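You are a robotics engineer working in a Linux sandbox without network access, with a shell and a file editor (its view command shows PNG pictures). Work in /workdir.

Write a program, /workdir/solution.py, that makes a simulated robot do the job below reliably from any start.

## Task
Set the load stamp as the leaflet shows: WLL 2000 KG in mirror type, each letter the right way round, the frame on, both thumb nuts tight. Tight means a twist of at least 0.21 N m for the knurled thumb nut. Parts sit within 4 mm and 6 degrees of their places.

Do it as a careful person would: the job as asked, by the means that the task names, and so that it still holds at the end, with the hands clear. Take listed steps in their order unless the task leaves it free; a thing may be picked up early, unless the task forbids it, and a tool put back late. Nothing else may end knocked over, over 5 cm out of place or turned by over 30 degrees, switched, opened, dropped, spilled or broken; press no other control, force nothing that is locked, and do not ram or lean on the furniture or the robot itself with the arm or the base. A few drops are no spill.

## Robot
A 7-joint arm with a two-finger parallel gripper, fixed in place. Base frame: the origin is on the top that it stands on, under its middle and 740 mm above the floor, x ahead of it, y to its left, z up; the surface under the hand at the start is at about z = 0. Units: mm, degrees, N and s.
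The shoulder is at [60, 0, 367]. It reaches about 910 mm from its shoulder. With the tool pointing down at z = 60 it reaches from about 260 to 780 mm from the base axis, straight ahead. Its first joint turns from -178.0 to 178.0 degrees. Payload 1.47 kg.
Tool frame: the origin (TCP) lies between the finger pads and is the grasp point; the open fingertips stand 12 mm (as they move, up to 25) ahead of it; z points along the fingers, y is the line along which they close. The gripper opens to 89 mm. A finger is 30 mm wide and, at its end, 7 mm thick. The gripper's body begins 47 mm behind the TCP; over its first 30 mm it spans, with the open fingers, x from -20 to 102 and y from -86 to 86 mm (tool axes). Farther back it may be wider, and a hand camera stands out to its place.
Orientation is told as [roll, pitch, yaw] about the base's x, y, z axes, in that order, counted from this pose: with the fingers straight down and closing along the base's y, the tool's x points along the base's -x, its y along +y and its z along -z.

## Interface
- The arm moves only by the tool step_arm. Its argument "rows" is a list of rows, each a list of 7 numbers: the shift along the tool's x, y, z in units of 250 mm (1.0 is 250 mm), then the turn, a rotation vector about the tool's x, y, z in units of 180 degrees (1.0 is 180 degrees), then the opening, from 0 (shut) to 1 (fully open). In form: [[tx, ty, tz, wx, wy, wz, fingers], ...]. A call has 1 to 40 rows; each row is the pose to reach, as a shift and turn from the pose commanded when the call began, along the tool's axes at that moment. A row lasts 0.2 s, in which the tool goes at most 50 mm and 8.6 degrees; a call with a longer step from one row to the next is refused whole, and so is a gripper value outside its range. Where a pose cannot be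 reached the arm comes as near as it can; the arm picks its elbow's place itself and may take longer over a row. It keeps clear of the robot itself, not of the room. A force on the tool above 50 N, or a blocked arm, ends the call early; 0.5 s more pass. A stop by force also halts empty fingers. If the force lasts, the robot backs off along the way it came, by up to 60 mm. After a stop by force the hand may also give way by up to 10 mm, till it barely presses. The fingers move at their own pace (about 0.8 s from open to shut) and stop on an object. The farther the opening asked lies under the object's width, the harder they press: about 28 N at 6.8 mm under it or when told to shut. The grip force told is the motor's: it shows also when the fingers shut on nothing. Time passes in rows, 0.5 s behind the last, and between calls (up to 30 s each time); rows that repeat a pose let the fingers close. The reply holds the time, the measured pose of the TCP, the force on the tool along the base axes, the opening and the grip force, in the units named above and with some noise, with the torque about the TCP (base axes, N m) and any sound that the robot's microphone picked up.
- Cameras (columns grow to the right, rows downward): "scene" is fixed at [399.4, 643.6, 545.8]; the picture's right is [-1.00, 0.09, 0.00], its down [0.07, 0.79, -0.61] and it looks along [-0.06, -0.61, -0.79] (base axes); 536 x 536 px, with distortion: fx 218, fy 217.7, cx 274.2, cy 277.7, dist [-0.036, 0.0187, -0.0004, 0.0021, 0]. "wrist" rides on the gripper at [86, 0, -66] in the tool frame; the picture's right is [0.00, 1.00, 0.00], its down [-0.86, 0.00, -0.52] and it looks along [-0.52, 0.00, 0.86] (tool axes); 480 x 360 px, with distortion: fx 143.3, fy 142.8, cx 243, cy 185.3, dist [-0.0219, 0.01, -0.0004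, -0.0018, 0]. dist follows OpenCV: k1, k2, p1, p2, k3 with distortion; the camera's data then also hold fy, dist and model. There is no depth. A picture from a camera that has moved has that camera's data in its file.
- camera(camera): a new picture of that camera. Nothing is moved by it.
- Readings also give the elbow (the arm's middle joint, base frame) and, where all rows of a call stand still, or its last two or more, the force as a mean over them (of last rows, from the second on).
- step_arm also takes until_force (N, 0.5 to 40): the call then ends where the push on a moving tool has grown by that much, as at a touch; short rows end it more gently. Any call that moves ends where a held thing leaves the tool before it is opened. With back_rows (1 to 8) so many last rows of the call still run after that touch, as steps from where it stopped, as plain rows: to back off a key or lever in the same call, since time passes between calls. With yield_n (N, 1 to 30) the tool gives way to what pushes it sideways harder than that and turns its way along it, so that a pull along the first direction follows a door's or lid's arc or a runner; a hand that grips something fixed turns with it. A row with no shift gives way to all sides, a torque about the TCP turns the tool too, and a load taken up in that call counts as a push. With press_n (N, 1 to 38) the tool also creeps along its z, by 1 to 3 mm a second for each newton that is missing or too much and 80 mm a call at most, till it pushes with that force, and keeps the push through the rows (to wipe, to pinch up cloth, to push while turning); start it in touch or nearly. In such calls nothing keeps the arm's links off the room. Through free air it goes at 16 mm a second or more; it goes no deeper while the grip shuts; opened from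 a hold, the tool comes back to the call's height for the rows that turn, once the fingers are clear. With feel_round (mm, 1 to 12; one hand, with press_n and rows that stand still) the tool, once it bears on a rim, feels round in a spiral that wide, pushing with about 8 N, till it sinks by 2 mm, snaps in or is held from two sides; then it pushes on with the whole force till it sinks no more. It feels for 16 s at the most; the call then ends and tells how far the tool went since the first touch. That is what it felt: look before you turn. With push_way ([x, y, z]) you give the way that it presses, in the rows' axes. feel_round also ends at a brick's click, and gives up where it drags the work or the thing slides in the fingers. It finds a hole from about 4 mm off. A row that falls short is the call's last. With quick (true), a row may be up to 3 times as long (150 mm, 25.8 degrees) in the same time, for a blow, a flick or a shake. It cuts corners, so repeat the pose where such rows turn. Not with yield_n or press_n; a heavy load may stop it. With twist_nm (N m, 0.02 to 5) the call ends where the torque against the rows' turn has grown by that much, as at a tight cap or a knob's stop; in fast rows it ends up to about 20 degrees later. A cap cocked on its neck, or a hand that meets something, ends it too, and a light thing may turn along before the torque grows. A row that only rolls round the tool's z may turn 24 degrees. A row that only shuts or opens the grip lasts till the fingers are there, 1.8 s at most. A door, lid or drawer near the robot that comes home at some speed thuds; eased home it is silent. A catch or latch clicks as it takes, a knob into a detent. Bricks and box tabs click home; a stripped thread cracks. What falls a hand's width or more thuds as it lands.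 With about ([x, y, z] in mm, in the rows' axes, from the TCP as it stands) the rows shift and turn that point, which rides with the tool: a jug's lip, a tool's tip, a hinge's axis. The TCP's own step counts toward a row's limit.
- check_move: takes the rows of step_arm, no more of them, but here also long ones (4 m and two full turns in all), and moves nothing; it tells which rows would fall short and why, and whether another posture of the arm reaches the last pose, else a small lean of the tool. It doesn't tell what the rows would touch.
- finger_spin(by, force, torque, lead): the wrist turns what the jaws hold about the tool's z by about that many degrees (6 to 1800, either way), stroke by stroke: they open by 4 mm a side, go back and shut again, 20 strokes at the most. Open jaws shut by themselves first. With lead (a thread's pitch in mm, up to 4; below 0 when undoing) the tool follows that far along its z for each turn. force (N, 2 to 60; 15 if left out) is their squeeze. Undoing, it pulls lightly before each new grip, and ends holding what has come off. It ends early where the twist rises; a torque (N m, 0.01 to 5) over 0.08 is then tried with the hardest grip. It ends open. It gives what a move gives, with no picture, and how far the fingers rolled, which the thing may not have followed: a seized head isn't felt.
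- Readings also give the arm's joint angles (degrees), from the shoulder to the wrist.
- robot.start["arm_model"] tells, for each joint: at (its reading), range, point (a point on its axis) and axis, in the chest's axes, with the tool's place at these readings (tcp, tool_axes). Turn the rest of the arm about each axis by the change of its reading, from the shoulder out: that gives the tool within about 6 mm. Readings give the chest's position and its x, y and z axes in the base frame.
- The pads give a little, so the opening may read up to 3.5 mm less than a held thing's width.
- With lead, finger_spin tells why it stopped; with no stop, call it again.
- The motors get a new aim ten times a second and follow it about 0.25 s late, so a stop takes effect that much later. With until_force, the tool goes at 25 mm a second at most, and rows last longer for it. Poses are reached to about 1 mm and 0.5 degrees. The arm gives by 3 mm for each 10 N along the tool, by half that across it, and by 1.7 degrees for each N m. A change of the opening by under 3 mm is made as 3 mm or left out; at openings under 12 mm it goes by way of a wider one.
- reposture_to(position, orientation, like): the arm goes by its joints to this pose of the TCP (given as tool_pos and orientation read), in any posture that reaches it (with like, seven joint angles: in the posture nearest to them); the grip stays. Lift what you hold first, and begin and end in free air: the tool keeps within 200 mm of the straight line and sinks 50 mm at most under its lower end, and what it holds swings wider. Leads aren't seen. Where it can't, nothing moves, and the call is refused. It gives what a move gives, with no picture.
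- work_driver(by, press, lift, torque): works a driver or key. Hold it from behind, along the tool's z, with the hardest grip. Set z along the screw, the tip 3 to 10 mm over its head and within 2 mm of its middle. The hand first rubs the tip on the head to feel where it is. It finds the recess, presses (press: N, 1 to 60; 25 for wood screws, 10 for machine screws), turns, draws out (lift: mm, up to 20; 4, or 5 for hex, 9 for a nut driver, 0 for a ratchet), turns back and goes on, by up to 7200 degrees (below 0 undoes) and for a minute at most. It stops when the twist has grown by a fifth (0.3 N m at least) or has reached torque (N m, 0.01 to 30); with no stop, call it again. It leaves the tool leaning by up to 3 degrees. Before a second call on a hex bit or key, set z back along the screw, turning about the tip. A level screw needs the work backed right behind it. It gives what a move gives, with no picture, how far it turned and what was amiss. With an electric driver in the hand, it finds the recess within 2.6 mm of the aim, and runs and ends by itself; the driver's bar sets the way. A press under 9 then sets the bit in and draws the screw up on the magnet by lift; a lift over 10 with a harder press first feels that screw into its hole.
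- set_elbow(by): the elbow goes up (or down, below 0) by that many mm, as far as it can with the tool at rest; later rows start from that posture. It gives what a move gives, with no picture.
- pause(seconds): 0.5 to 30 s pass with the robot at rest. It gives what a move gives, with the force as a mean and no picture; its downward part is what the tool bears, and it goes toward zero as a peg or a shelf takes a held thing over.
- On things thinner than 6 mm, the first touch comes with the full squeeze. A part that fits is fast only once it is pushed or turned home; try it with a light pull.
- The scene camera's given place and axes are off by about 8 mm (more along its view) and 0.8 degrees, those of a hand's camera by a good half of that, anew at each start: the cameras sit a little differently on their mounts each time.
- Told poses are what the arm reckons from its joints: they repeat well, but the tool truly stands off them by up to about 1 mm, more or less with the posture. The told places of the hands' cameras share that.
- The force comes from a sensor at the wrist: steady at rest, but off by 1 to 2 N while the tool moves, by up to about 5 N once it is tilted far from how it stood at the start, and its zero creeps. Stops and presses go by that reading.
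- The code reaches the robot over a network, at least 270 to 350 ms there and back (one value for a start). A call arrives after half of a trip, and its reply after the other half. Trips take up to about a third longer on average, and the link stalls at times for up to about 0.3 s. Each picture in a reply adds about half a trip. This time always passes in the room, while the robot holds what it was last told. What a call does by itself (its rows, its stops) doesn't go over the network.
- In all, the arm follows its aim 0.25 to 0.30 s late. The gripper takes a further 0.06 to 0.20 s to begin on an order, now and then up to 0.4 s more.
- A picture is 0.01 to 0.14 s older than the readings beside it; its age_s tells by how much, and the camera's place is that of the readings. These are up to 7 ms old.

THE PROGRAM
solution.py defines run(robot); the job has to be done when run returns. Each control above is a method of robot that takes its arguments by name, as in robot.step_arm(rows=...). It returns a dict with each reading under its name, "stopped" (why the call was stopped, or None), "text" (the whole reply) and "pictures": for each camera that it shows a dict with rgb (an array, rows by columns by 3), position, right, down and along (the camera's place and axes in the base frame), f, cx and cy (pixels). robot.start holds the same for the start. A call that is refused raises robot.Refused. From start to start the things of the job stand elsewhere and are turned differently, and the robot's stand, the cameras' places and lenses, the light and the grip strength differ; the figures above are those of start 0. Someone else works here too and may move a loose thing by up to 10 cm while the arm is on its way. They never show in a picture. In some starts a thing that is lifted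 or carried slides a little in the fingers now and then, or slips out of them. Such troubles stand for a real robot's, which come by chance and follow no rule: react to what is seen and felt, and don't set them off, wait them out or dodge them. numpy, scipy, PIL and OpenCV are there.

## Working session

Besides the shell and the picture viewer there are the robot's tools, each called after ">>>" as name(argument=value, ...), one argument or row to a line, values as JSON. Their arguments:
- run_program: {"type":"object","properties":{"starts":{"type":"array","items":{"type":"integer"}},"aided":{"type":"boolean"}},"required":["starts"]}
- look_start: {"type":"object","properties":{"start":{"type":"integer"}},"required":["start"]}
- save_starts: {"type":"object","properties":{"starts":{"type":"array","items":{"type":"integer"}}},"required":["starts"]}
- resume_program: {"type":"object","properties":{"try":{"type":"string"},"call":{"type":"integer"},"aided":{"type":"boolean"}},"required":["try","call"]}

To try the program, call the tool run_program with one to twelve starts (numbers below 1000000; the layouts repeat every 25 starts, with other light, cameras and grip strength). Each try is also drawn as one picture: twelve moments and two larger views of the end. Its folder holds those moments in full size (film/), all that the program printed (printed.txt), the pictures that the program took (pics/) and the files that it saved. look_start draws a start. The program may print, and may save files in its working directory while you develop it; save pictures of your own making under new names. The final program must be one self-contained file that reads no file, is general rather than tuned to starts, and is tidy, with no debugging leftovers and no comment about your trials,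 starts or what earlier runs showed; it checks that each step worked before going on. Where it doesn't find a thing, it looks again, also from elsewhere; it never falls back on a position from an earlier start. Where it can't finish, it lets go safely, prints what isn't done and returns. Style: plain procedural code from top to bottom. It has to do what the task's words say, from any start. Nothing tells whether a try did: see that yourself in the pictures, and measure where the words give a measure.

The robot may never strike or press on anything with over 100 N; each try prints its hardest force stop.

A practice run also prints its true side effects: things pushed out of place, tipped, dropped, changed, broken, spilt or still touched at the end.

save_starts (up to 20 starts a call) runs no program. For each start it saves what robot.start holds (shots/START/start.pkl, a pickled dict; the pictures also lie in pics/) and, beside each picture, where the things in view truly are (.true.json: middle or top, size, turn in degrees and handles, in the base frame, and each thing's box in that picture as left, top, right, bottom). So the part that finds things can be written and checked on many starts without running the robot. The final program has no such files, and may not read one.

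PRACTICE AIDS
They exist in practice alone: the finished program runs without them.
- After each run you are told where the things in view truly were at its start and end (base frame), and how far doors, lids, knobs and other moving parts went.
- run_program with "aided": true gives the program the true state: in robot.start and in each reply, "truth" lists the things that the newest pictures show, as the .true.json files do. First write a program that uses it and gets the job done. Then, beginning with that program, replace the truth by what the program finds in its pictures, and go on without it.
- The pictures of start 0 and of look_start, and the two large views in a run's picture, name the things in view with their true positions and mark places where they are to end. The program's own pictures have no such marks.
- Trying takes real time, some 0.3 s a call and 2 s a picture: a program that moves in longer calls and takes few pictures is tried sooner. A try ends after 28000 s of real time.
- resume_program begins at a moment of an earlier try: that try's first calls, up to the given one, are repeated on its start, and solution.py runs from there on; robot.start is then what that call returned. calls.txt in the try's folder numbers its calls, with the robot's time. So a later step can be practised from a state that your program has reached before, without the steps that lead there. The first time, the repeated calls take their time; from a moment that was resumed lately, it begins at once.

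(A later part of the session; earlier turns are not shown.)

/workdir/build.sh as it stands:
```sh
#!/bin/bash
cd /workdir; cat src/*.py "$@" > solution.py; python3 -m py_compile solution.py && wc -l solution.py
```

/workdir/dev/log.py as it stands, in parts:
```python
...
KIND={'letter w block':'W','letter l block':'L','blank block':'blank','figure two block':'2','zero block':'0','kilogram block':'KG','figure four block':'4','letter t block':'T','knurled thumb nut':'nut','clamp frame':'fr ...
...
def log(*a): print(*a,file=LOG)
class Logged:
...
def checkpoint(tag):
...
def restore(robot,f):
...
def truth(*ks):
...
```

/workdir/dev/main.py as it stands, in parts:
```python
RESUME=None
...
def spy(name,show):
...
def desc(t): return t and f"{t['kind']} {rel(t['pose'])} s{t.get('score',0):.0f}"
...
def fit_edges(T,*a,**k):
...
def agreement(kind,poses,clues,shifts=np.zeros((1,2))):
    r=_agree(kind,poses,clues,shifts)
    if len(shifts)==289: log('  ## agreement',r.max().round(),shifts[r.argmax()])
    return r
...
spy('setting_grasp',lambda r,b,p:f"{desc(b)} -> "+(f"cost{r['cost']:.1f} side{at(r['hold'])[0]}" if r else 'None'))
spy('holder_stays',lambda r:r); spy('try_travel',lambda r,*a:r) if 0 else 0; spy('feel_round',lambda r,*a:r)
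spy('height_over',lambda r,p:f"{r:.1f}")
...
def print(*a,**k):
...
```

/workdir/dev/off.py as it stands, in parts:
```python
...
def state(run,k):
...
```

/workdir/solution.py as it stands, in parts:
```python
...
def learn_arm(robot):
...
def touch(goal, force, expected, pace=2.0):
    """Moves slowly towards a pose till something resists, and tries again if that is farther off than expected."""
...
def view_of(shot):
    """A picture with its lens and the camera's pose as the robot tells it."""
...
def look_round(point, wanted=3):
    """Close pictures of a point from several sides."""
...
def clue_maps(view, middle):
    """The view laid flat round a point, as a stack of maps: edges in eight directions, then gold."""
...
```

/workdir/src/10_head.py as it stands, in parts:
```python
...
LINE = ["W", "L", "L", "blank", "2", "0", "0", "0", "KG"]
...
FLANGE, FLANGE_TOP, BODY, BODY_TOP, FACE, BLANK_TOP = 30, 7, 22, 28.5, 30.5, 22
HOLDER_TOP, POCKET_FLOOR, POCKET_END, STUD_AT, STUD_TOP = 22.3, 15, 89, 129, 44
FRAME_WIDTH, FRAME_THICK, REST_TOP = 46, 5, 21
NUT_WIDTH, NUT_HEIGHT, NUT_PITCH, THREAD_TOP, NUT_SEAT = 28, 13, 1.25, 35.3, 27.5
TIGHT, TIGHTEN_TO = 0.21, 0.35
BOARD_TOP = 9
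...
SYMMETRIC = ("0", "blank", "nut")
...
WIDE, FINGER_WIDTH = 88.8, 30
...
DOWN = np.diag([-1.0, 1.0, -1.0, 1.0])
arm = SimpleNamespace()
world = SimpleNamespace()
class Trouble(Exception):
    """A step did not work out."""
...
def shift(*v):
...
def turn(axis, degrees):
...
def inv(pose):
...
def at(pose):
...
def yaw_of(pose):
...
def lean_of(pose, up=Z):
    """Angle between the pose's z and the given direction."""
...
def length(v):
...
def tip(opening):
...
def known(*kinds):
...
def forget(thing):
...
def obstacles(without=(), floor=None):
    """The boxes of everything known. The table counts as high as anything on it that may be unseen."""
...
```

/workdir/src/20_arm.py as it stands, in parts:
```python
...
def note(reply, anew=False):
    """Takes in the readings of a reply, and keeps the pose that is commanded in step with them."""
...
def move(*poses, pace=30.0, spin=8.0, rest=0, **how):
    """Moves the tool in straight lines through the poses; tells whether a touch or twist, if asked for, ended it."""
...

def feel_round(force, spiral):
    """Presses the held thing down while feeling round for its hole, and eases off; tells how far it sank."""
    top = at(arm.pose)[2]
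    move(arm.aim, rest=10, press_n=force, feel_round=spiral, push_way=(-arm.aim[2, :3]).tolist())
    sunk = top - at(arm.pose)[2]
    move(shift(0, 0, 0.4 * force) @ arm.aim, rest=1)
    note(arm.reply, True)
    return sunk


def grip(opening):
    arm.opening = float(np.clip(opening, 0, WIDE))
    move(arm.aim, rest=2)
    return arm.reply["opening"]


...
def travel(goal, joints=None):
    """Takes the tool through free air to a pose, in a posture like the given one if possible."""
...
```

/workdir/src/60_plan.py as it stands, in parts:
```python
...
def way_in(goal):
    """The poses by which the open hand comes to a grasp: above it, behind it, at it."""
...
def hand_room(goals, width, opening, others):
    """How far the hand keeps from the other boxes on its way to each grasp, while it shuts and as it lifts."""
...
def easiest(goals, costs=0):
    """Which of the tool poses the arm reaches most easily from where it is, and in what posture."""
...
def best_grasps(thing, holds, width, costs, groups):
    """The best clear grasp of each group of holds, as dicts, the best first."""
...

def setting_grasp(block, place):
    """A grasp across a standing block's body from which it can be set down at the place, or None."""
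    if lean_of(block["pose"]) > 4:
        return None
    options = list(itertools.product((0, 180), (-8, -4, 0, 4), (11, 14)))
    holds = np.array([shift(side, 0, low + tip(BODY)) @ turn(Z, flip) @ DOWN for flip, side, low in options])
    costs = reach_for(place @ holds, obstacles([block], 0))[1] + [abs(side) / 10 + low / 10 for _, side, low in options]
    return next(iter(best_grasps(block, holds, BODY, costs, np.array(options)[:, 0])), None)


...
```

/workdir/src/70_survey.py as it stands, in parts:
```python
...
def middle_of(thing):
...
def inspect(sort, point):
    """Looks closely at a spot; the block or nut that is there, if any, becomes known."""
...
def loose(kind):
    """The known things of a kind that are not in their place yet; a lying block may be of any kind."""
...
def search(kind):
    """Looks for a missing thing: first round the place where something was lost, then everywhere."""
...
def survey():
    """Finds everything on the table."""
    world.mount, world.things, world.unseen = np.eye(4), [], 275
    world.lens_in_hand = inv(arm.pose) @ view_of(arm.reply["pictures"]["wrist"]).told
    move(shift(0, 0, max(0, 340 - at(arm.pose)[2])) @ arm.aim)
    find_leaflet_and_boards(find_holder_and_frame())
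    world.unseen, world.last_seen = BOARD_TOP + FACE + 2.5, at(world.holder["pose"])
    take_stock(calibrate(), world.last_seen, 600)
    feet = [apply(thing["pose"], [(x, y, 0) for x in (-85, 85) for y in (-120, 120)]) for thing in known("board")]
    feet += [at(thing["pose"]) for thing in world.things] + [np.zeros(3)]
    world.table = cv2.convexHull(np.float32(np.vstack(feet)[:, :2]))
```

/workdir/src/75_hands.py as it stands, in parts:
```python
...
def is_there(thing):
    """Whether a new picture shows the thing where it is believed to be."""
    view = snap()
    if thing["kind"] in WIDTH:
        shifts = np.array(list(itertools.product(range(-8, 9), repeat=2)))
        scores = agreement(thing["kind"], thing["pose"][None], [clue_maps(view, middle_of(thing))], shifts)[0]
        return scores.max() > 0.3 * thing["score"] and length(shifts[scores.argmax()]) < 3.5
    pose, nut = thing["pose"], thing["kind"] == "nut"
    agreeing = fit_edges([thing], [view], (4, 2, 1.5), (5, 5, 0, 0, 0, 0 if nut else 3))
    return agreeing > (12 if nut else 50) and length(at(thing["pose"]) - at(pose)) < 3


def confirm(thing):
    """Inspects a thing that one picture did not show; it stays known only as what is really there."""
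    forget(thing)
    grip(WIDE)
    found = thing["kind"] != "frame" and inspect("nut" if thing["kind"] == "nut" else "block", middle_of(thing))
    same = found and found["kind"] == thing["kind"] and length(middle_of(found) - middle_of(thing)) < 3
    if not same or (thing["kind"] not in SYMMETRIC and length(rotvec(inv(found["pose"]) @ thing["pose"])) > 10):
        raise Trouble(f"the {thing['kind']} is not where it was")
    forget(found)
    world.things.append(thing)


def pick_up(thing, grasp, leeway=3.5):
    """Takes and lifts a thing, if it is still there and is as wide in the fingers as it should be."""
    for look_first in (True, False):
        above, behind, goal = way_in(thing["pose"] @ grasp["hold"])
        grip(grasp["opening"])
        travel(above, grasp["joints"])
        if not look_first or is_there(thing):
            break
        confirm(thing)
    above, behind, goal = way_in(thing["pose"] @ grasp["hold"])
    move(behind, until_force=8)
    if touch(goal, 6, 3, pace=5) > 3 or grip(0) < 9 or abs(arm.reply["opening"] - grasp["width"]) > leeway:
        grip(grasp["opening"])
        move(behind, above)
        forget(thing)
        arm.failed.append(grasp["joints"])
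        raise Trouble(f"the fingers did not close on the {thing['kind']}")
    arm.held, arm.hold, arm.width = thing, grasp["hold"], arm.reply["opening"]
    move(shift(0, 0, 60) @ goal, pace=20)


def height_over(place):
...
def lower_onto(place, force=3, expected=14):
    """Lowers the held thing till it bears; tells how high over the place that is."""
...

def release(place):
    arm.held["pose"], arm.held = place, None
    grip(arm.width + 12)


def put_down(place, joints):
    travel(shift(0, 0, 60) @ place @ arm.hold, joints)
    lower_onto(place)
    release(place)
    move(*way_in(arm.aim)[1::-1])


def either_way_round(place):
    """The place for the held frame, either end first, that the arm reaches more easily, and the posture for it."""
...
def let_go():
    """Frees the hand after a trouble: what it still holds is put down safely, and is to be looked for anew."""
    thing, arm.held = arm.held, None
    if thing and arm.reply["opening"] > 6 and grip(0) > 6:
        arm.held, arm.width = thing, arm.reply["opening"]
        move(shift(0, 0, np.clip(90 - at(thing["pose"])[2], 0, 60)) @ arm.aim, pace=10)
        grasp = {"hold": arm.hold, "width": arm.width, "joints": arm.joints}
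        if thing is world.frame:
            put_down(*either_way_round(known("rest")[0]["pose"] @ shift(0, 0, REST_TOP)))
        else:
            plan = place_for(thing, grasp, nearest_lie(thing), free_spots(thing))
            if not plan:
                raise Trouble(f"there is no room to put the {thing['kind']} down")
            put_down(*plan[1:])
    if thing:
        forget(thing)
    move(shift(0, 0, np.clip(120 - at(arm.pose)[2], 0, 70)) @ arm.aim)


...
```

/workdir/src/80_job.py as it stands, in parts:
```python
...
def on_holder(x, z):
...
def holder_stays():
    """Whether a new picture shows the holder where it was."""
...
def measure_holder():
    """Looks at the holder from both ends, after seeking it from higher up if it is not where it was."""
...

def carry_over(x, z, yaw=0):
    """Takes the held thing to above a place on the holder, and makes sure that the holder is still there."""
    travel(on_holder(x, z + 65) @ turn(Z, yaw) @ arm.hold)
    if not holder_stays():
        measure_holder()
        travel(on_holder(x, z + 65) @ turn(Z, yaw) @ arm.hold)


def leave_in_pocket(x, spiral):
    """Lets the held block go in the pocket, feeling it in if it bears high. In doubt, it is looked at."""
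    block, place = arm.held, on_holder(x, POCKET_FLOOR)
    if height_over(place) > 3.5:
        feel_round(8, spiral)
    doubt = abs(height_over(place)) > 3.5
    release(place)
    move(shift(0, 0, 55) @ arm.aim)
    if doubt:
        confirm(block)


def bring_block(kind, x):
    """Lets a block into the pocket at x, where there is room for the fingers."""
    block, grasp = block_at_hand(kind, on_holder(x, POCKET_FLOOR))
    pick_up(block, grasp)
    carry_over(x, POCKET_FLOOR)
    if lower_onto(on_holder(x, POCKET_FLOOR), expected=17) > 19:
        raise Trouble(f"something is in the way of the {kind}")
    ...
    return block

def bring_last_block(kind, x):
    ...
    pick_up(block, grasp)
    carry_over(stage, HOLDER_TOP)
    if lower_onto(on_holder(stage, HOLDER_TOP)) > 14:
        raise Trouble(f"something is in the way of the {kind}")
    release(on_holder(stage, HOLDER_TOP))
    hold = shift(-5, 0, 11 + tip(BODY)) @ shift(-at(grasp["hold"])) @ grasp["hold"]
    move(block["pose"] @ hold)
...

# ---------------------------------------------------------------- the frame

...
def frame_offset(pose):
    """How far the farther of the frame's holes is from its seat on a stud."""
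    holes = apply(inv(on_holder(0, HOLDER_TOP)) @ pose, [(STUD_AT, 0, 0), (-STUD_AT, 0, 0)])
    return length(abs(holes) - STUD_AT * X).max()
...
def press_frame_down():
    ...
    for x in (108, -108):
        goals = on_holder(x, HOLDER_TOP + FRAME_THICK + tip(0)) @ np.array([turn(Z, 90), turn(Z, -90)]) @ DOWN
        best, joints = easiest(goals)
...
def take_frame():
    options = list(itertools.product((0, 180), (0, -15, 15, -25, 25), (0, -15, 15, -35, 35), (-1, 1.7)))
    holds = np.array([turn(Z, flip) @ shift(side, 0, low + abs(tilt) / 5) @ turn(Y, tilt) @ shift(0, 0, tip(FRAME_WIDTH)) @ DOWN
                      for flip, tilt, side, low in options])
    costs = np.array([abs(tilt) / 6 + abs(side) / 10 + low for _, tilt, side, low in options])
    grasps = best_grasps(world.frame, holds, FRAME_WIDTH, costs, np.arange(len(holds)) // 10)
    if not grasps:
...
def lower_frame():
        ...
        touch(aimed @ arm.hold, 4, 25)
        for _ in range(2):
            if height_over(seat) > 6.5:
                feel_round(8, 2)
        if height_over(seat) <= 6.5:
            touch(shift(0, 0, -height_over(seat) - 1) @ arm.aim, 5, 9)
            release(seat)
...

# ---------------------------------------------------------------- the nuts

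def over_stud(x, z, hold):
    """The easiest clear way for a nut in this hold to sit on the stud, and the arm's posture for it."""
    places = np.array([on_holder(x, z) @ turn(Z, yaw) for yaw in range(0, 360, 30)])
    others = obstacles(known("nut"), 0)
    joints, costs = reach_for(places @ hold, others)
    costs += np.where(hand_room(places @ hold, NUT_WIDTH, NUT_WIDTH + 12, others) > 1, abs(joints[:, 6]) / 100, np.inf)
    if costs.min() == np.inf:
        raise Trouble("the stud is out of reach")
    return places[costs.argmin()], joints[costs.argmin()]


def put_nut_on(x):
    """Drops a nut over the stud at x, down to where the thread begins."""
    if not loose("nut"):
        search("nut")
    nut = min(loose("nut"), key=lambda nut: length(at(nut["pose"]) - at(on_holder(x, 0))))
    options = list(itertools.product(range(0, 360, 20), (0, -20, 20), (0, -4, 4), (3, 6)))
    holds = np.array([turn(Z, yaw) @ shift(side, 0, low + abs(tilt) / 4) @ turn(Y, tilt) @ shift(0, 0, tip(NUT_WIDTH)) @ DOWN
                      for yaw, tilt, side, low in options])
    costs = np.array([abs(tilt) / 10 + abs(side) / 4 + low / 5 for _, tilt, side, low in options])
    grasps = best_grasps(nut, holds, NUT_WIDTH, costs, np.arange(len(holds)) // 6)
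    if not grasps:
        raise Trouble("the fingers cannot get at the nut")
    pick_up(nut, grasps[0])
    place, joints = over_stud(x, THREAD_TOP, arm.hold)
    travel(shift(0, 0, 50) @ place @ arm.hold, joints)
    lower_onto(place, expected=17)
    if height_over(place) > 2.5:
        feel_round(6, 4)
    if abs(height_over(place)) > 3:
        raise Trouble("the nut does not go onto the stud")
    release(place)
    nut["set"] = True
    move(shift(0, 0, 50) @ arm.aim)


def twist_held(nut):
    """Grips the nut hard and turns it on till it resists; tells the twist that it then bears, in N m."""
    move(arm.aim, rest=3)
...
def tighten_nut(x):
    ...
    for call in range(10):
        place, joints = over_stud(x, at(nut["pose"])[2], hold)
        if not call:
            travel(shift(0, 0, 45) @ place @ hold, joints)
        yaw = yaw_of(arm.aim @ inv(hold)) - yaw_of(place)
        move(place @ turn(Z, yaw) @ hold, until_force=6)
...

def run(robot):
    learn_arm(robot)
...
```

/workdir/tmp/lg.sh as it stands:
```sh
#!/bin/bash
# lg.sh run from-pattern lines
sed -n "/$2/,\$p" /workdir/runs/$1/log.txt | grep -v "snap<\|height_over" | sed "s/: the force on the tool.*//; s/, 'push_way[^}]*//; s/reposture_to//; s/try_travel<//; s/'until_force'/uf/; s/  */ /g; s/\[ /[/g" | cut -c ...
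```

```bash
cd /workdir; grep "^43 \|^63 " runs/019_start8/log.txt | sed 's/.*|//'; python3 - <<'E'
def sub(f,a,b,n=1):
    s=open(f).read(); assert s.count(a)>=1,(f,a); open(f,'w').write(s.replace(a,b) if n==0 else s.replace(a,b,n))
f='src/20_arm.py'
s=open(f).read(); i=s.index("def feel_round"); j=s.index("def grip(")
open(f,'w').write(s[:i]+s[j:])
f='src/75_hands.py'
sub(f,'''def release(place):''','''def feel_into(place, near, force, spiral):
    """Feels the held thing into its place if it bears higher than near; tells whether it is then that far down."""
    height = height_over(place)
    for _ in range(2):
        if height > near:
            move(arm.aim, rest=10, press_n=force, feel_round=spiral, push_way=(-arm.aim[2, :3]).tolist())
            height = height_over(place)
            move(shift(0, 0, 0.3 * force) @ arm.aim, rest=1)
            note(arm.reply, True)
    return abs(height) <= near


def release(place):''')
sub(f,'''def confirm(thing):
    """Inspects a thing that one picture did not show; it stays known only as what is really there."""
    forget(thing)
    grip(WIDE)
    found = thing["kind"] != "frame" and inspect("nut" if thing["kind"] == "nut" else "block", middle_of(thing))
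''','''def look_again(thing):
    """Replaces what is believed of a thing by what close pictures show in its place, if anything."""
    forget(thing)
    grip(WIDE)
    return thing is not world.frame and inspect("nut" if thing["kind"] == "nut" else "block", middle_of(thing))


def confirm(thing):
    """Makes sure of a thing that is in doubt."""
    found = look_again(thing)
''')
sub(f,'''def put_down(place, joints):
    travel(shift(0, 0, 60) @ place @ arm.hold, joints)
    lower_onto(place)
    release(place)
    move(*way_in(arm.aim)[1::-1])
''','''def put_down(place, joints):
    thing = arm.held
    travel(shift(0, 0, 60) @ place @ arm.hold, joints)
    lower_onto(place)
    release(place)
    move(*way_in(arm.aim)[1::-1])
    look_again(thing)
''')
sub(f,'''            put_down(*plan[1:])
            forget(thing)
            grip(WIDE)
            inspect("block", middle_of(thing))
''','''            put_down(*plan[1:])
''')
sub(f,'''    if thing:
        forget(thing)
    move(''','''    elif thing:
        forget(thing)
    move(''')
f='src/80_job.py'
sub(f,'''    if height_over(place) > 3.5:
        feel_round(8, spiral)
    doubt = abs(height_over(place)) > 3.5
''','''    doubt = not feel_into(place, 3.5, 8, spiral)
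''')
sub(f,'''        for _ in range(2):
            if height_over(seat) > 6.5:
                feel_round(8, 2)
        if height_over(seat) <= 6.5:
''','''        if feel_into(seat, 6.5, 8, 2):
''')
sub(f,'''    if height_over(place) > 2.5:
        feel_round(6, 4)
    if abs(height_over(place)) > 3:
''','''    if not feel_into(place, 4, 6, 4):
''')
sub('dev/main.py',"spy('feel_round',lambda r,*a:r)","spy('feel_into',lambda r,*a:r)")
E
echo "019_start8 10" > dev/resume.txt; ./build.sh dev/log.py dev/main.py; sed -n 525,530p runs/019_start8/calls.txt; head -3 runs/019_start8/calls.txt
```

```text
 the tool went since the first touch: [0.2, 0.9, 0.0] / stopped in row 11: it sank and bears again, or is held from two sides; the commanded pose is now the measured one
 the tool went since the first touch: [-0.1, 0.1, -0.1] / stopped in row 11: it sank and bears again, or is held from two sides; the commanded pose is now the measured one
1714 solution.py
525 1019.5 s camera
526 1021.4 s step_arm
527 1021.7 s camera
528 1025.0 s step_arm
529 1027.4 s reposture_to
530 1027.7 s camera
1 1.5 s step_arm
2 3.5 s reposture_to
3 3.8 s camera
```

>>> resume_program(
  try="019_start8",
  call=527,
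  aided=true,
)

```text
start 8: the program ran to its end; ended at 1466 s after 63 calls; force stops 0; side effects: none; picture: runs/020_start8/film.png
truly, at the start (base frame, mm): letter w block middle [174.0, -364.0, 15.0], turned -142.0 degrees; letter l block middle [558.0, 126.0, 24.0], turned 81.0 degrees; letter l block middle [347.0, -314.0, 24.0], turned 119.0 degrees; blank block middle [811.0, 173.0, 11.0], turned 86.0 degrees; figure two block middle [668.0, 338.0, 15.0], turned -74.0 degrees; zero block middle [74.0, -259.0, 15.0], turned 6.0 degrees; zero block middle [711.0, 83.0, 24.0], turned 14.0 degrees; zero block middle [468.0, -228.0, 15.0], turned 166.0 degrees; kilogram block middle [332.0, -196.0, 24.0], turned -22.0 degrees; clamp frame middle [264.0, 43.0, 24.0], turned -148.0 degrees; knurled thumb nut middle [571.0, -130.0, 7.0], turned 97.0 degrees; knurled thumb nut middle [504.0, -140.0, 7.0], turned -152.0 degrees; leaflet middle [597.0, -302.0, 133.0], turned -137.0 degrees; type holder middle [471.0, -66.0, 22.0], turned -136.0 degrees; letter t block middle [285.0, -315.0, 24.0], turned -144.0 degrees; type board middle [278.0, -247.0, 11.0], turned -138.0 degrees
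truly, at the end (base frame, mm): letter w block middle [383.0, -84.0, 30.0], turned -136.0 degrees; letter l block middle [398.0, -69.0, 30.0], turned -136.0 degrees; letter l block middle [409.0, -58.0, 30.0], turned -136.0 degrees; blank block middle [419.0, -48.0, 26.0], turned 44.0 degrees; figure two block middle [430.0, -38.0, 30.0], turned -136.0 degrees; zero block middle [472.0, 2.0, 30.0], turned 44.0 degrees; zero block middle [443.0, -25.0, 30.0], turned 44.0 degrees; zero block middle [458.0, -11.0, 30.0], turned 44.0 degrees; kilogram block middle [490.0, 20.0, 30.0], turned -136.0 degrees; clamp frame middle [265.0, 42.0, 24.0], turned -148.0 degrees; knurled thumb nut middle [530.0, 59.0, 34.0], turned 34.0 degrees; knurled thumb nut middle [344.0, -120.0, 34.0], turned 116.0 degrees; type holder middle [471.0, -66.0, 22.0], turned -136.0 degrees; figure four block middle [676.0, 41.0, 24.0], turned -126.0 degrees; type board middle [663.0, 108.0, 11.0], turned -133.0 degrees; frame rest middle [264.0, 43.0, 11.0], turned -148.0 degrees
twist -0.03 28.399999999999864
twist -0.03 28.399999999999867
```

```bash
cd /workdir; tmp/lg.sh 020_start8 "STEP the first" 70 330; wc -l runs/020_start8/calls.txt; sed -n '494,500p;524,530p' runs/020_start8/calls.txt
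```

```text
STEP the first nut
1 t1022 move<grip<pick_up 3 uvz [193.3 23.8 132.6] rpy [-0.2 0.1 16.2] F [-0. -0. -0.7] T [-0.01 0.01 0. ] op 42.9 | 
2 t1023 travel<pick_up uvz [27.1 124.5 102.7] rpy [-0.2 -0.3 16.3] F [-0.1 0.1 -0.5] T [-0.03 -0.02 0.01] op 42.9 | 
 ## fit_edges 45 1v nut uvz[27.1 124.9 0. ] yaw136 lean0 s129 0.0s
 ## is_there nut uvz[27.1 124.9 0. ] yaw136 lean0 s129 True 0.0s
4 t1026 move<pick_up<put_nut_on 2 {uf: 8} uvz [26.6 125.5 58.8] rpy [0.3 0.3 16.3] F [-0.1 0.4 -0.4] T [-0.08 -0.03 0.01] op 42.9 | 
5 t1028 move<touch<g 6 {uf: 6} uvz [26.6 125.8 29. ] rpy [0.3 0.3 16.3] F [0.1 0.3 -0.3] T [-0.06 0.03 0.01] op 42.9 | 
 ## touch 1.4 0.0s
6 t1030 move<grip<pick_up 3 uvz [26.6 125.7 29. ] rpy [0.3 0.3 16.3] F [0. 0.4 -0.3] T [0. 0. 0.01] op 27.9 | 
7 t1032 move<pick_up<put_nut_on 3 uvz [27.4 125. 87.9] rpy [0. 0. 15.8] F [-0.1 0.5 -0.7] T [-0.08 -0.01 0.01] op 27.9 | 
8 t1034 travel<put_nut_on uvz [128.4 -0.5 113.5] rpy [0.2 0.1 -59.9] F [-0.1 0.3 -1. ] T [-0.03 -0.02 0. ] op 27.9 | 
9 t1036 move<lower_onto<put_nut_on 2 {uf: 6} uvz [129. 0.4 83.3] rpy [-0.2 -0.2 -60.2] F [-0.2 0.3 -0.6] T [-0.08 -0.02 -0.01] op 27.9 | 
10 t1039 move<touch<g 14 {uf: 3} uvz [129.1 0.8 67.7] rpy [-0.2 -0.2 -60.3] F [-0.6 0.6 -1.3] T [-0.06 -0.02 0.01] op 27.9 | stopped in row 11
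 ## touch 10.4 0.0s
11 t1045 move<feel_into<g 11 {'press_n': 6, 'feel_round': 4} uvz [128.6 0.4 64.5] rpy [0.1 0.2 -60.4] F [-0.8 -0.8 4.9] T [-0.06 -0. -0.01] op 27.9 | the tool went since the first touch: [-0.1, 0.2, -0.1] / stopped in row 11: it sank and bears again, or is held from two sides; the commanded pose is now the measured one
12 t1046 move<feel_into<g 2 uvz [128.5 0.6 66.5] rpy [0. 0.2 -60.4] F [-0.1 0.5 -1.1] T [-0.09 -0.01 -0.01] op 27.9 | 
 ## feel_into True 0.0s
13 t1048 move<grip<release 3 uvz [128.5 0.6 66.4] rpy [0. 0.2 -60.4] F [-0. 0.5 -0.7] T [-0.07 -0. -0.01] op 39.9 | 
14 t1049 move<put_nut_on<insist 2 uvz [128.5 0.5 115.7] rpy [0.1 0.3 -60.4] F [-0.1 0.2 -0.2] T [-0.03 -0. 0. ] op 39.9 | 
15 t1051 move<grip<run 3 uvz [128.6 0.3 116. ] rpy [0. 0.2 -60.4] F [-0.1 0.4 -0.6] T [-0.04 -0.01 0. ] op 88.8 | 
 TRUE nut [128.9 -0.4 42. ] yaw -92 tilt 0 [35.0, 48.0] {}
CHECKPOINT 11 call 16
STEP the first nut
17 t1053 move<grip<tighten_nut 3 uvz [128.6 0.3 116. ] rpy [0. 0.2 -60.4] F [-0.1 0.4 -0.6] T [-0.07 0.01 0. ] op 39.6 | 
18 t1055 travel<tighten_nut uvz [128.8 -0.1 109.6] rpy [0. 0.2 -59.9] F [-0.3 0.3 -0.2] T [-0.05 -0.04 0. ] op 39.6 | 
19 t1057 move<tighten_nut<insist 2 {uf: 6} uvz [129.1 -0.1 64.2] rpy [0. 0.1 -59.9] F [0.2 0.5 0. ] T [-0.09 0.03 0.02] op 39.6 | 
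20 t1123 tighten_nut<insist<run finger_spin {'by': 1440, 'force': 25, 'torque': 0.35, 'lead': 1.25} uvz [129.3 0.1 61.1] rpy [0.9 0.3 89.5] F [0. 0.4 -0.1] T [-0.08 -0.02 0. ] op 42.0 | fingers rolled: 1110.0 / strokes: 7
21 t1124 move<tighten_nut<insist 1 {uf: 6} uvz [129.2 0.2 61.1] rpy [-0.3 0.3 89.5] F [-0.4 0.5 -0.4] T [-0.08 -0.04 0. ] op 42.0 | 
22 t1186 tighten_nut<insist<run finger_spin {'by': 1440, 'force': 25, 'torque': 0.35, 'lead': 1.25} uvz [129.2 -0.3 58.1] rpy [0.6 0.5 89. ] F [0.1 0.2 -0.1] T [-0.03 -0.01 0.01] op 42.0 | fingers rolled: 900.0 / strokes: 6
23 t1188 move<tighten_nut<insist 1 {uf: 6} uvz [129. -0.3 58.1] rpy [-0.1 0.3 89. ] F [0.1 0.3 0. ] T [-0.06 0.03 0. ] op 42.0 | 
24 t1215 tighten_nut<insist<run finger_spin {'by': 1440, 'force': 25, 'torque': 0.35, 'lead': 1.25} uvz [128.8 0.5 57.3] rpy [-0.1 0.5 114.7] F [-0.3 0.4 -0. ] T [-0.08 -0.05 0. ] op 42.3 | fingers rolled: 158.0 / strokes: 3 / stopped: the twist at the wrist rose to the torque asked for
25 t1216 move<twist_held<tighten_nut 4 uvz [128.8 0.5 57.3] rpy [-0.1 0.5 114.7] F [-0.3 0.4 -0.1] T [-0.07 -0.06 0. ] op 42.3 | 
26 t1218 move<grip<twist_held 3 uvz [128.8 0.5 57.3] rpy [-0.1 0.5 114.7] F [-0.3 0.4 0.1] T [-0.06 -0.05 0.01] op 27.3 | 
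27 t1220 move<twist_held<tighten_nut 27 {'twist_nm': 0.35} uvz [128.7 0.6 57.3] rpy [-0.1 0.5 113.8] F [-0.3 0.3 0.1] T [-0.03 -0.04 -0.03] op 27.3 | stopped in row 3: the torque grew by the amount asked; the commanded pose is now the measured one
28 t1222 move<grip<twist_held 3 uvz [128.7 0.6 57.3] rpy [-0.1 0.5 113.8] F [-0.1 0.4 0. ] T [-0.04 -0.03 0.01] op 40.5 | 
PRINT twist -0.03 28.399999999999864
29 t1223 move<tighten_nut<insist 2 uvz [128. 0.2 117.2] rpy [-0.1 0.5 113.9] F [0.1 0.1 -0.2] T [-0.02 -0.01 0.01] op 40.5 | 
30 t1225 move<grip<run 3 uvz [128.2 0.6 117.4] rpy [-0.2 0.5 114.1] F [-0.2 0.2 -0.1] T [-0.06 -0.06 0. ] op 88.8 | 
 TRUE nut [-27.9 164. 7. ] yaw -127 tilt 0 [0.0, 13.0] {}
 TRUE nut [128.9 -0.4 34. ] yaw -108 tilt 0 [28.0, 41.0] {}
CHECKPOINT 12 call 31
STEP the second nut
32 t1228 move<grip<pick_up 3 uvz [128.4 0.3 117.5] rpy [-0.2 0.5 114.1] F [-0.2 0.2 -0.2] T [-0.04 -0.04 0. ] op 43.2 | 
33 t1231 travel<pick_up uvz [67. 110.2 136.9] rpy [1.5 9.8 -132.2] F [-0.1 0.5 -0.5] T [-0.08 -0.04 -0.01] op 43.2 | 
34 t1234 travel<pick_up uvz [-27.6 163.6 103.2] rpy [-0.1 0.1 -23.7] F [-0.2 0.2 0.1] T [-0.03 -0.04 -0.01] op 43.2 | 
 ## fit_edges 49 1v nut uvz[-27.7 163.8 0. ] yaw136 lean0 s137 0.0s
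 ## is_there nut uvz[-27.7 163.8 0. ] yaw136 lean0 s137 True 0.0s
36 t1237 move<pick_up<put_nut_on 2 {uf: 8} uvz [-27.6 164.2 58.1] rpy [-0.1 0.2 -23.8] F [-0.1 0.3 0.3] T [-0.06 -0.02 0. ] op 43.2 | 
37 t1239 move<touch<g 7 {uf: 6} uvz [-27.4 164.2 28.2] rpy [-0.1 0.1 -23.8] F [-0.1 0.5 -0.5] T [-0.08 -0. 0.01] op 43.2 | 
 ## touch 0.5 0.0s
38 t1241 move<grip<pick_up 3 uvz [-27.8 164.1 28.1] rpy [-0.1 0.1 -23.7] F [-0.1 0.5 -0.1] T [-0.09 0.01 0. ] op 27.3 | 
39 t1242 move<pick_up<put_nut_on 3 uvz [-27.3 163.7 88.1] rpy [0.1 -0.1 -23.7] F [-0.4 0.5 -0.6] T [-0.08 -0.07 -0.01] op 27.3 | 
40 t1244 travel<put_nut_on uvz [-128.5 -0.4 113.6] rpy [-0.2 0.1 -39.9] F [-0.1 0.2 -0.4] T [-0.03 -0.01 0. ] op 27.3 | 
41 t1246 move<lower_onto<put_nut_on 2 {uf: 6} uvz [-129.1 0.6 83.4] rpy [0.3 0.2 -39.9] F [-0.5 0.3 -0.6] T [-0.05 -0.08 0. ] op 27.3 | 
42 t1249 move<touch<g 13 {uf: 3} uvz [-129.2 0.2 71.7] rpy [0.2 0.2 -39.9] F [-0. 0.3 -0.7] T [-0.04 -0. 0.01] op 27.3 | stopped in row 8
 ## touch 14.4 0.0s
43 t1267 move<feel_into<g 11 {'press_n': 6, 'feel_round': 4} uvz [-128.8 0.3 62.9] rpy [-0.3 0.8 -40. ] F [-0.2 0.1 5.2] T [-0.13 0.02 0. ] op 27.3 | the tool went since the first touch: [-0.2, -0.6, -0.3]
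44 t1268 move<feel_into<g 2 uvz [-128.9 0.4 62.9] rpy [-0.3 0.7 -40. ] F [-2.2 -2.2 1.9] T [-0.09 0.05 0. ] op 27.3 | 
 ## feel_into True 0.0s
45 t1270 move<grip<release 3 uvz [-128.9 0.2 62.9] rpy [-0.3 0.7 -40. ] F [-0.1 0.2 0.1] T [-0.06 -0.01 0. ] op 39.3 | 
46 t1272 move<put_nut_on<insist 2 uvz [-126.7 1.5 112. ] rpy [-0.2 0.5 -40.1] F [0.3 0. -0.2] T [-0.01 0.03 0.01] op 39.3 | 
47 t1274 move<grip<run 3 uvz [-126.9 1.7 112. ] rpy [-0.2 0.5 -40.1] F [0.2 0.2 -0.1] T [-0.04 0.03 0.01] op 88.8 | 
 TRUE nut [-128.5 0. 42. ] yaw -144 tilt 0 [35.0, 48.0] {}
CHECKPOINT 13 call 48
STEP the second nut
49 t1276 move<grip<tighten_nut 3 uvz [-126.9 1.7 112. ] rpy [-0.2 0.5 -40.1] F [0.2 0.2 -0.1] T [-0.04 0.01 0.01] op 39.9 | 
50 t1278 travel<tighten_nut uvz [-128.5 0.4 109.6] rpy [-0.1 -0.2 -29.8] F [-0.2 0.5 -0.1] T [-0.09 -0.02 0.01] op 39.9 | 
51 t1280 move<tighten_nut<insist 2 {uf: 6} uvz [-129.3 0.4 64.4] rpy [-0.1 0.2 -29.9] F [-0.1 0.1 -0.1] T [-0.02 -0.02 0.01] op 39.9 | 
52 t1346 tighten_nut<insist<run finger_spin {'by': 1440, 'force': 25, 'torque': 0.35, 'lead': 1.25} uvz [-128.7 -0.7 60.9] rpy [-0.5 0.4 129.8] F [-0.2 0.2 -0.2] T [-0.06 -0.03 0. ] op 41.7 | fingers rolled: 1100.0 / strokes: 7
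53 t1347 move<tighten_nut<insist 1 {uf: 6} uvz [-129.1 0.5 60.8] rpy [-0.3 0. 129.8] F [0.1 0.3 -0.3] T [-0.04 -0. 0. ] op 41.7 | 
590 runs/020_start8/calls.txt
494 957.4 s step_arm
495 957.7 s camera
496 959.3 s step_arm
497 960.7 s reposture_to
498 961.0 s camera
499 963.5 s reposture_to
500 963.8 s camera
524 1016.7 s reposture_to
525 1017.0 s camera
526 1018.8 s step_arm
527 1019.1 s camera
528 1021.6 s step_arm
529 1023.2 s reposture_to
530 1023.5 s camera
```

View /workdir/runs/020_start8/film.png

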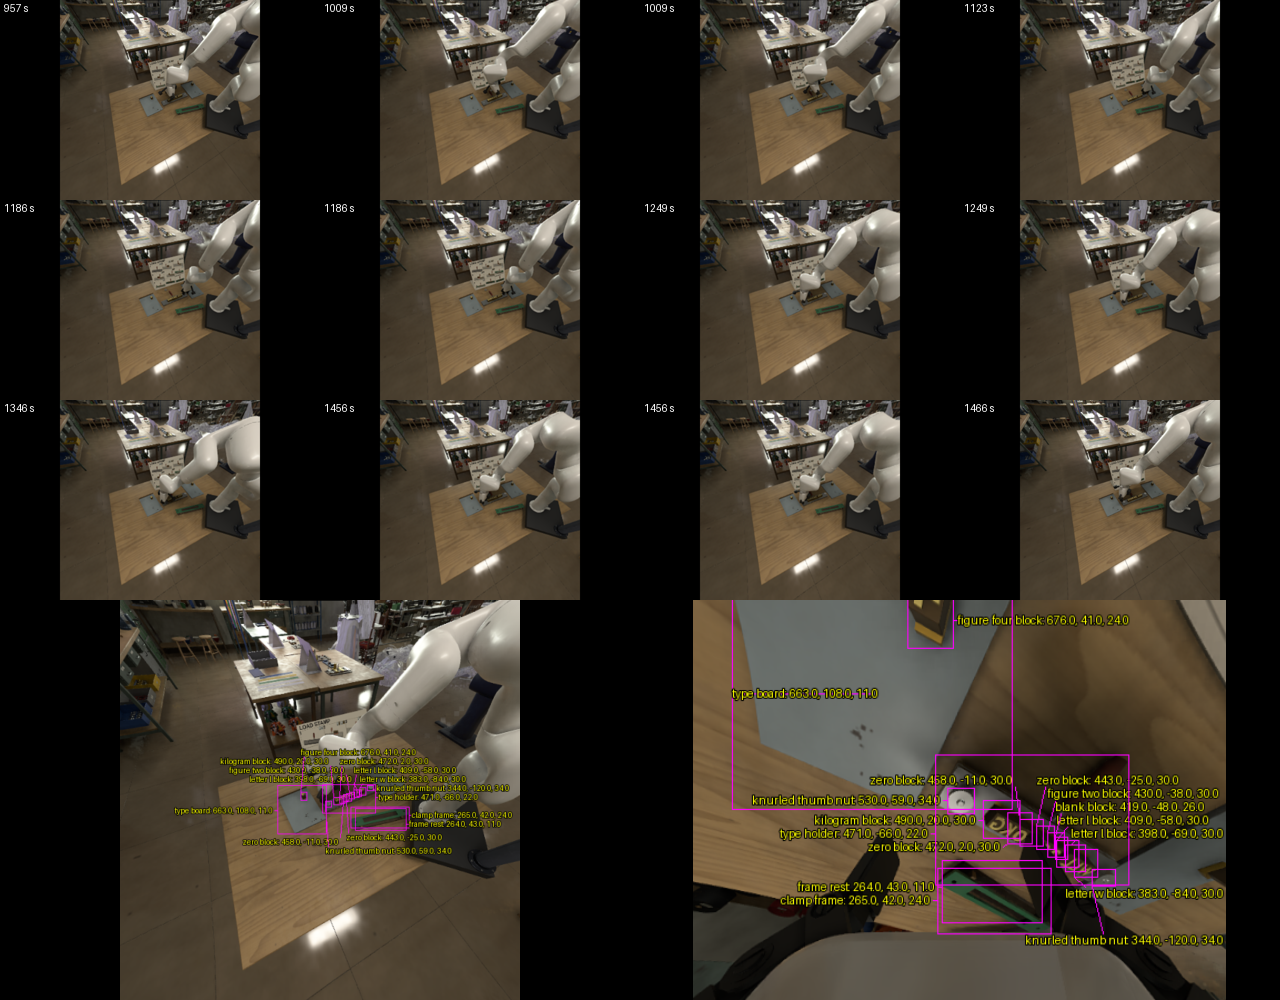

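```bash
cd /workdir
python3 - <<'E'
def sub(f,a,b,n=1):
    s=open(f).read(); assert s.count(a)>=1,(f,a); open(f,'w').write(s.replace(a,b) if n==0 else s.replace(a,b,n))
f='src/10_head.py'
sub(f,"FRAME_WIDTH, FRAME_THICK, REST_TOP = 46, 5, 21","FRAME_WIDTH, FRAME_THICK, FRAME_SEAT, REST_TOP = 46, 5, 23, 21")
sub(f,"28, 13, 1.25, 35.3, 27.5","28, 13, 1.25, 35.3, 28")
sub(f,"TIGHT, TIGHTEN_TO = 0.21, 0.35","TIGHTEN_TO, TEST_TWIST = 0.35, 0.27  # N m; a nut is tight from 0.21 on")
f='src/80_job.py'
s=open(f).read()
i=s.index("# ---------------------------------------------------------------- the frame"); j=s.index("# ---------------------------------------------------------------- the nuts")
fr=s[i:j].replace("on_holder(0, HOLDER_TOP)","on_holder(0, FRAME_SEAT)").replace("HOLDER_TOP + FRAME_THICK","FRAME_SEAT + FRAME_THICK")
fr=fr.replace('''(0, -15, 15, -35, 35), (-1, 1.7)))
    holds = np.array([turn(Z, flip) @ shift(side, 0, low + abs(tilt) / 5) @ turn(Y, tilt) @ shift(0, 0, tip(FRAME_WIDTH)) @ DOWN
                      for flip, tilt, side, low in options])
    costs = np.array([abs(tilt) / 6 + abs(side) / 10 + low for _, tilt, side, low in options])
    grasps = best_grasps(world.frame, holds, FRAME_WIDTH, costs, np.arange(len(holds)) // 10)''','''(0, -15, 15, -35, 35), (-4, -1, 1.7)))
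    holds = np.array([turn(Z, flip) @ hold_from_above(side, low, tilt, FRAME_WIDTH) for flip, tilt, side, low in options])
    costs = np.array([abs(tilt) / 6 + abs(side) / 6 + low for _, tilt, side, low in options])
    grasps = best_grasps(world.frame, holds, FRAME_WIDTH, costs, np.arange(len(holds)) // 3)''')
fr=fr.replace("feel_into(seat, 6.5, 8, 2)","feel_into(seat, 7, 8, 2)")
tail='''# ---------------------------------------------------------------- the nuts

def over_stud(x, z, hold):
    """The easiest clear way for a nut in this hold to sit on the stud, and the arm's posture for it."""
    places = np.array([on_holder(x, z) @ turn(Z, yaw) for yaw in range(0, 360, 30)])
    room = hand_room(places @ hold, NUT_WIDTH, NUT_WIDTH + 12, obstacles(known("nut"), 0))
    best, joints = easiest(places @ hold, np.where(room > 1, 0, np.inf))
    return places[best], joints


def take_nut(x):
    if not loose("nut"):
        search("nut")
    options = list(itertools.product(range(0, 360, 20), (0, -20, 20), (0, -4, 4), (2.5, 6)))
    holds = np.array([turn(Z, yaw) @ hold_from_above(side, low, tilt, NUT_WIDTH) for yaw, tilt, side, low in options])
    costs = np.array([abs(tilt) / 10 + abs(side) / 4 + low / 5 for _, tilt, side, low in options])
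    for nut in sorted(loose("nut"), key=lambda nut: length(at(nut["pose"]) - at(on_holder(x, 0)))):
        for grasp in best_grasps(nut, holds, NUT_WIDTH, costs, np.arange(len(holds)) // 6):
            return pick_up(nut, grasp)
    raise Trouble("the fingers cannot get at a nut")


def put_nut_on(x):
    """Lets a nut down over the stud at x, to where the thread begins."""
    take_nut(x)
    nut = arm.held
    carry_over(lambda: over_stud(x, THREAD_TOP, arm.hold))
    place = over_stud(x, THREAD_TOP, arm.hold)[0]
    lower_onto(place, expected=17)
    if not feel_into(place, 4, 6, 4):
        raise Trouble("the nut does not go onto the stud")
    release(place)
    nut["set"] = True
    move(shift(0, 0, 50) @ arm.aim)
    return nut


def run_nut_down(nut, x):
    """Turns the nut on till it resists, then tries it with a firm grip; tells whether it stood that twist."""
    hold = hold_from_above(0, 4, 0, NUT_WIDTH)
    place, joints = over_stud(x, at(nut["pose"])[2], hold)
    grip(NUT_WIDTH + 12)
    travel(shift(0, 0, 45) @ place @ hold, joints)
    if touch(place @ hold, 6, 3, pace=5) > 3 or abs(grip(0) - NUT_WIDTH) > 3.5:
        grip(NUT_WIDTH + 12)
        forget(nut)
        raise Trouble("the nut is not on its stud")
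    stood = False
    for _ in range(8):
        top = at(arm.pose)[2]
        note(arm.robot.finger_spin(by=1080, force=25, torque=TIGHTEN_TO, lead=NUT_PITCH), True)
        nut["pose"] = on_holder(x, max(NUT_SEAT, at(nut["pose"])[2] - top + at(arm.pose)[2]))
        arm.opening, resisted = arm.reply["opening"], arm.reply["stopped"]
        move(nut["pose"] @ turn(Z, yaw_of(inv(nut["pose"]) @ arm.aim @ inv(hold))) @ hold, until_force=6)
        if resisted:
            grip(0)
            move(arm.aim @ turn(Z, 10), spin=0.5, twist_nm=TEST_TWIST)
            stood = "torque" in (arm.reply["stopped"] or "")
            grip(NUT_WIDTH + 12)
        if stood:
            break
    move(shift(0, 0, 60) @ arm.aim)
    return stood


def nut_is_down(nut, x):
    """Whether new pictures show the nut down on the frame."""
    grip(WIDE)
    views = look_round(at(on_holder(x, NUT_SEAT + 6)))
    agreeing = fit_edges([nut], views, (5, 3, 1.5), (2, 2, 6, 0, 0, 0))
    return agreeing > 30 and length(at(nut["pose"]) - at(on_holder(x, NUT_SEAT))) < 3


def fasten(x):
    """Puts a nut on the stud at x, unless one is there, and tightens it."""
    there = [nut for nut in known("nut") if nut.get("set") and length((at(nut["pose"]) - at(on_holder(x, 0)))[:2]) < 10]
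    nut = there[0] if there else put_nut_on(x)
    if not run_nut_down(nut, x):
        raise Trouble("the nut does not come tight")
    if not nut_is_down(nut, x):
        raise Trouble("the nut is not down on the frame")


# ---------------------------------------------------------------- the job

STEPS = [("finding the parts", survey),
         *[(f"setting block {n + 1} ({kind})", set_block, n) for n, kind in enumerate(LINE)],
         ("putting the frame on", put_frame_on),
         ("tightening the first nut", fasten, STUD_AT),
         ("tightening the second nut", fasten, -STUD_AT)]


def insist(name, step, *arguments):
    """Does a step; after a trouble it frees the hand and begins the step again. Tells whether the step was done."""
    for attempt in range(10):
        try:
            if attempt:
                let_go()
            step(*arguments)
            return True
        except Exception as trouble:
            print(f"Trouble in {name}: {trouble}.")
    return False


def run(robot):
    learn_arm(robot)
    world.lens_in_hand = inv(arm.pose) @ view_of(robot.start["pictures"]["wrist"]).told
    left = list(itertools.dropwhile(lambda step: insist(*step), STEPS))
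    insist("clearing the hand", let_go)
    print("Not done: " + ", ".join(step[0] for step in left) + "." if left else "The stamp is set and both nuts are tight.")
'''
s=s[:i]+fr+tail
s=s.replace('''def carry_over(x, z, yaw=0):
    """Takes the held thing to above a place on the holder, and makes sure that the holder is still there."""
    travel(on_holder(x, z + 65) @ turn(Z, yaw) @ arm.hold)
    if not holder_stays():
        measure_holder()
        travel(on_holder(x, z + 65) @ turn(Z, yaw) @ arm.hold)''','''def carry_over(x, z, yaw=0, joints=None):
    """Takes the held thing to above a place on the holder, makes sure that the holder is still there, and tells the place."""
    travel(on_holder(x, z + 65) @ turn(Z, yaw) @ arm.hold, joints)
    if not holder_stays():
        measure_holder()
        travel(on_holder(x, z + 65) @ turn(Z, yaw) @ arm.hold, joints)
    return on_holder(x, z) @ turn(Z, yaw)''')
s=s.replace('''    carry_over(x, POCKET_FLOOR)
    if lower_onto(on_holder(x, POCKET_FLOOR), expected=17) > 19:''','''    if lower_onto(carry_over(x, POCKET_FLOOR), expected=17) > 19:''')
s=s.replace('''    carry_over(stage, HOLDER_TOP)
    if lower_onto(on_holder(stage, HOLDER_TOP)) > 14:''','''    if lower_onto(carry_over(stage, HOLDER_TOP)) > 14:''')
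s=s.replace('''    """The easiest clear way for a nut in this hold to sit on the stud, and the arm's posture for it."""
    places = np.array([on_holder(x, z) @ turn(Z, yaw) for yaw in range(0, 360, 30)])
    room = hand_room(places @ hold, NUT_WIDTH, NUT_WIDTH + 12, obstacles(known("nut"), 0))
    best, joints = easiest(places @ hold, np.where(room > 1, 0, np.inf))
    return places[best], joints''','''    """The easiest clear turn for a nut in this hold to sit on the stud, and the arm's posture for it."""
    goals = np.array([on_holder(x, z) @ turn(Z, yaw) @ hold for yaw in range(0, 360, 30)])
    room = hand_room(goals, NUT_WIDTH, NUT_WIDTH + 12, obstacles(known("nut"), 0))
    best, joints = easiest(goals, np.where(room > 1, 0, np.inf))
    return 30 * best, joints''')
s=s.replace('''    nut = arm.held
    carry_over(lambda: over_stud(x, THREAD_TOP, arm.hold))
    place = over_stud(x, THREAD_TOP, arm.hold)[0]
''','''    nut, place = arm.held, carry_over(x, THREAD_TOP, *over_stud(x, THREAD_TOP, arm.hold))
''')
s=s.replace('''    place, joints = over_stud(x, at(nut["pose"])[2], hold)
    grip(NUT_WIDTH + 12)
    travel(shift(0, 0, 45) @ place @ hold, joints)
    if touch(place @ hold, 6, 3, pace=5) > 3''','''    yaw, joints = over_stud(x, at(nut["pose"])[2], hold)
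    goal = on_holder(x, at(nut["pose"])[2]) @ turn(Z, yaw) @ hold
    grip(NUT_WIDTH + 12)
    travel(shift(0, 0, 45) @ goal, joints)
    if touch(goal, 6, 3, pace=5) > 3''')
s=s.replace('''    hold = shift(-5, 0, 11 + tip(BODY)) @ shift(-at(grasp["hold"])) @ grasp["hold"]''','''    hold = shift(-5, 0, 11 + tip(BODY)) @ shift(-at(grasp["hold"])) @ grasp["hold"]''')
open(f,'w').write(s)
f='src/60_plan.py'
sub(f,'def setting_grasp(','''def hold_from_above(side, low, tilt, width):
    """A hold across a thing's y, tilted about that line, with the lowest corner of the fingers at the height low."""
    corner = FINGER_WIDTH / 2 * np.sin(np.radians(abs(tilt)))
    return shift(side, 0, low + corner) @ turn(Y, tilt) @ shift(0, 0, tip(width)) @ DOWN


def setting_grasp(''')
f='src/70_survey.py'
sub(f,'''    world.lens_in_hand = inv(arm.pose) @ view_of(arm.reply["pictures"]["wrist"]).told
''','')
f='src/75_hands.py'
sub(f,"leeway=3.5","leeway=2.4")
sub(f,'''        scores = agreement(thing["kind"], thing["pose"][None], [clue_maps(view, middle_of(thing))], shifts)[0]
        return scores.max() > 0.3 * thing["score"] and length(shifts[scores.argmax()]) < 3.5''','''        poses = np.array([thing["pose"], thing["pose"] @ turn(Z, 180)])
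        scores, turned = agreement(thing["kind"], poses, [clue_maps(view, middle_of(thing))], shifts)
        return (scores.max() > 0.3 * thing["score"] and length(shifts[scores.argmax()]) < 3.5
                and (scores.max() > turned.max() or thing["kind"] in SYMMETRIC or lean_of(thing["pose"]) > 45))''')
f='dev/main.py'
s=open(f).read()
s=s.replace("log('  ## agreement',r.max().round(),shifts[r.argmax()])","log('  ## agreement',kind,r.max(1).round(),shifts[r[0].argmax()])")
i=s.index("def run(robot):")
s=s[:i]+'''def insist(name, step, *arguments):
    for attempt in range(10):
        try:
            if attempt: let_go()
            step(*arguments); return True
        except Exception as trouble:
            print(f"Trouble in {name}: {trouble}.")
            if not isinstance(trouble,Trouble):
                import traceback; log(traceback.format_exc())
            if hasattr(world,'holder'): checkpoint(f'T{CALLS[0]}')
            if attempt>=5: return False
def run(robot):
    robot=Logged(robot); first=0
    if RESUME: restore(robot,f'/workdir/runs/{RESUME[0]}/state_{RESUME[1]}.pkl'); first=int(RESUME[-1])
    else: learn_arm(robot); world.lens_in_hand = inv(arm.pose) @ view_of(robot.start["pictures"]["wrist"]).told
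    try:
        for k,step in list(enumerate(STEPS))[first:]:
            if k: checkpoint(k)
            log('STEP',k,step[0])
            if not insist(*step): print('GAVE UP'); break
            truth(*KIND.values()) if k in (9,12) else truth(LINE[k-1] if 0<k<9 else 'frame' if k==10 else 'nut') if k else [log('   KNOWN',desc(t)) for t in world.things]
        else: print('DONE')
        let_go()
    finally: pickle.dump(VIEWS,open('views.pkl','wb'))
'''
open(f,'w').write(s)
E
: > dev/resume.txt; ./build.sh dev/log.py dev/main.py; python3 -m pyflakes solution.py 2>/dev/null | head
```

```text
1748 solution.py
```

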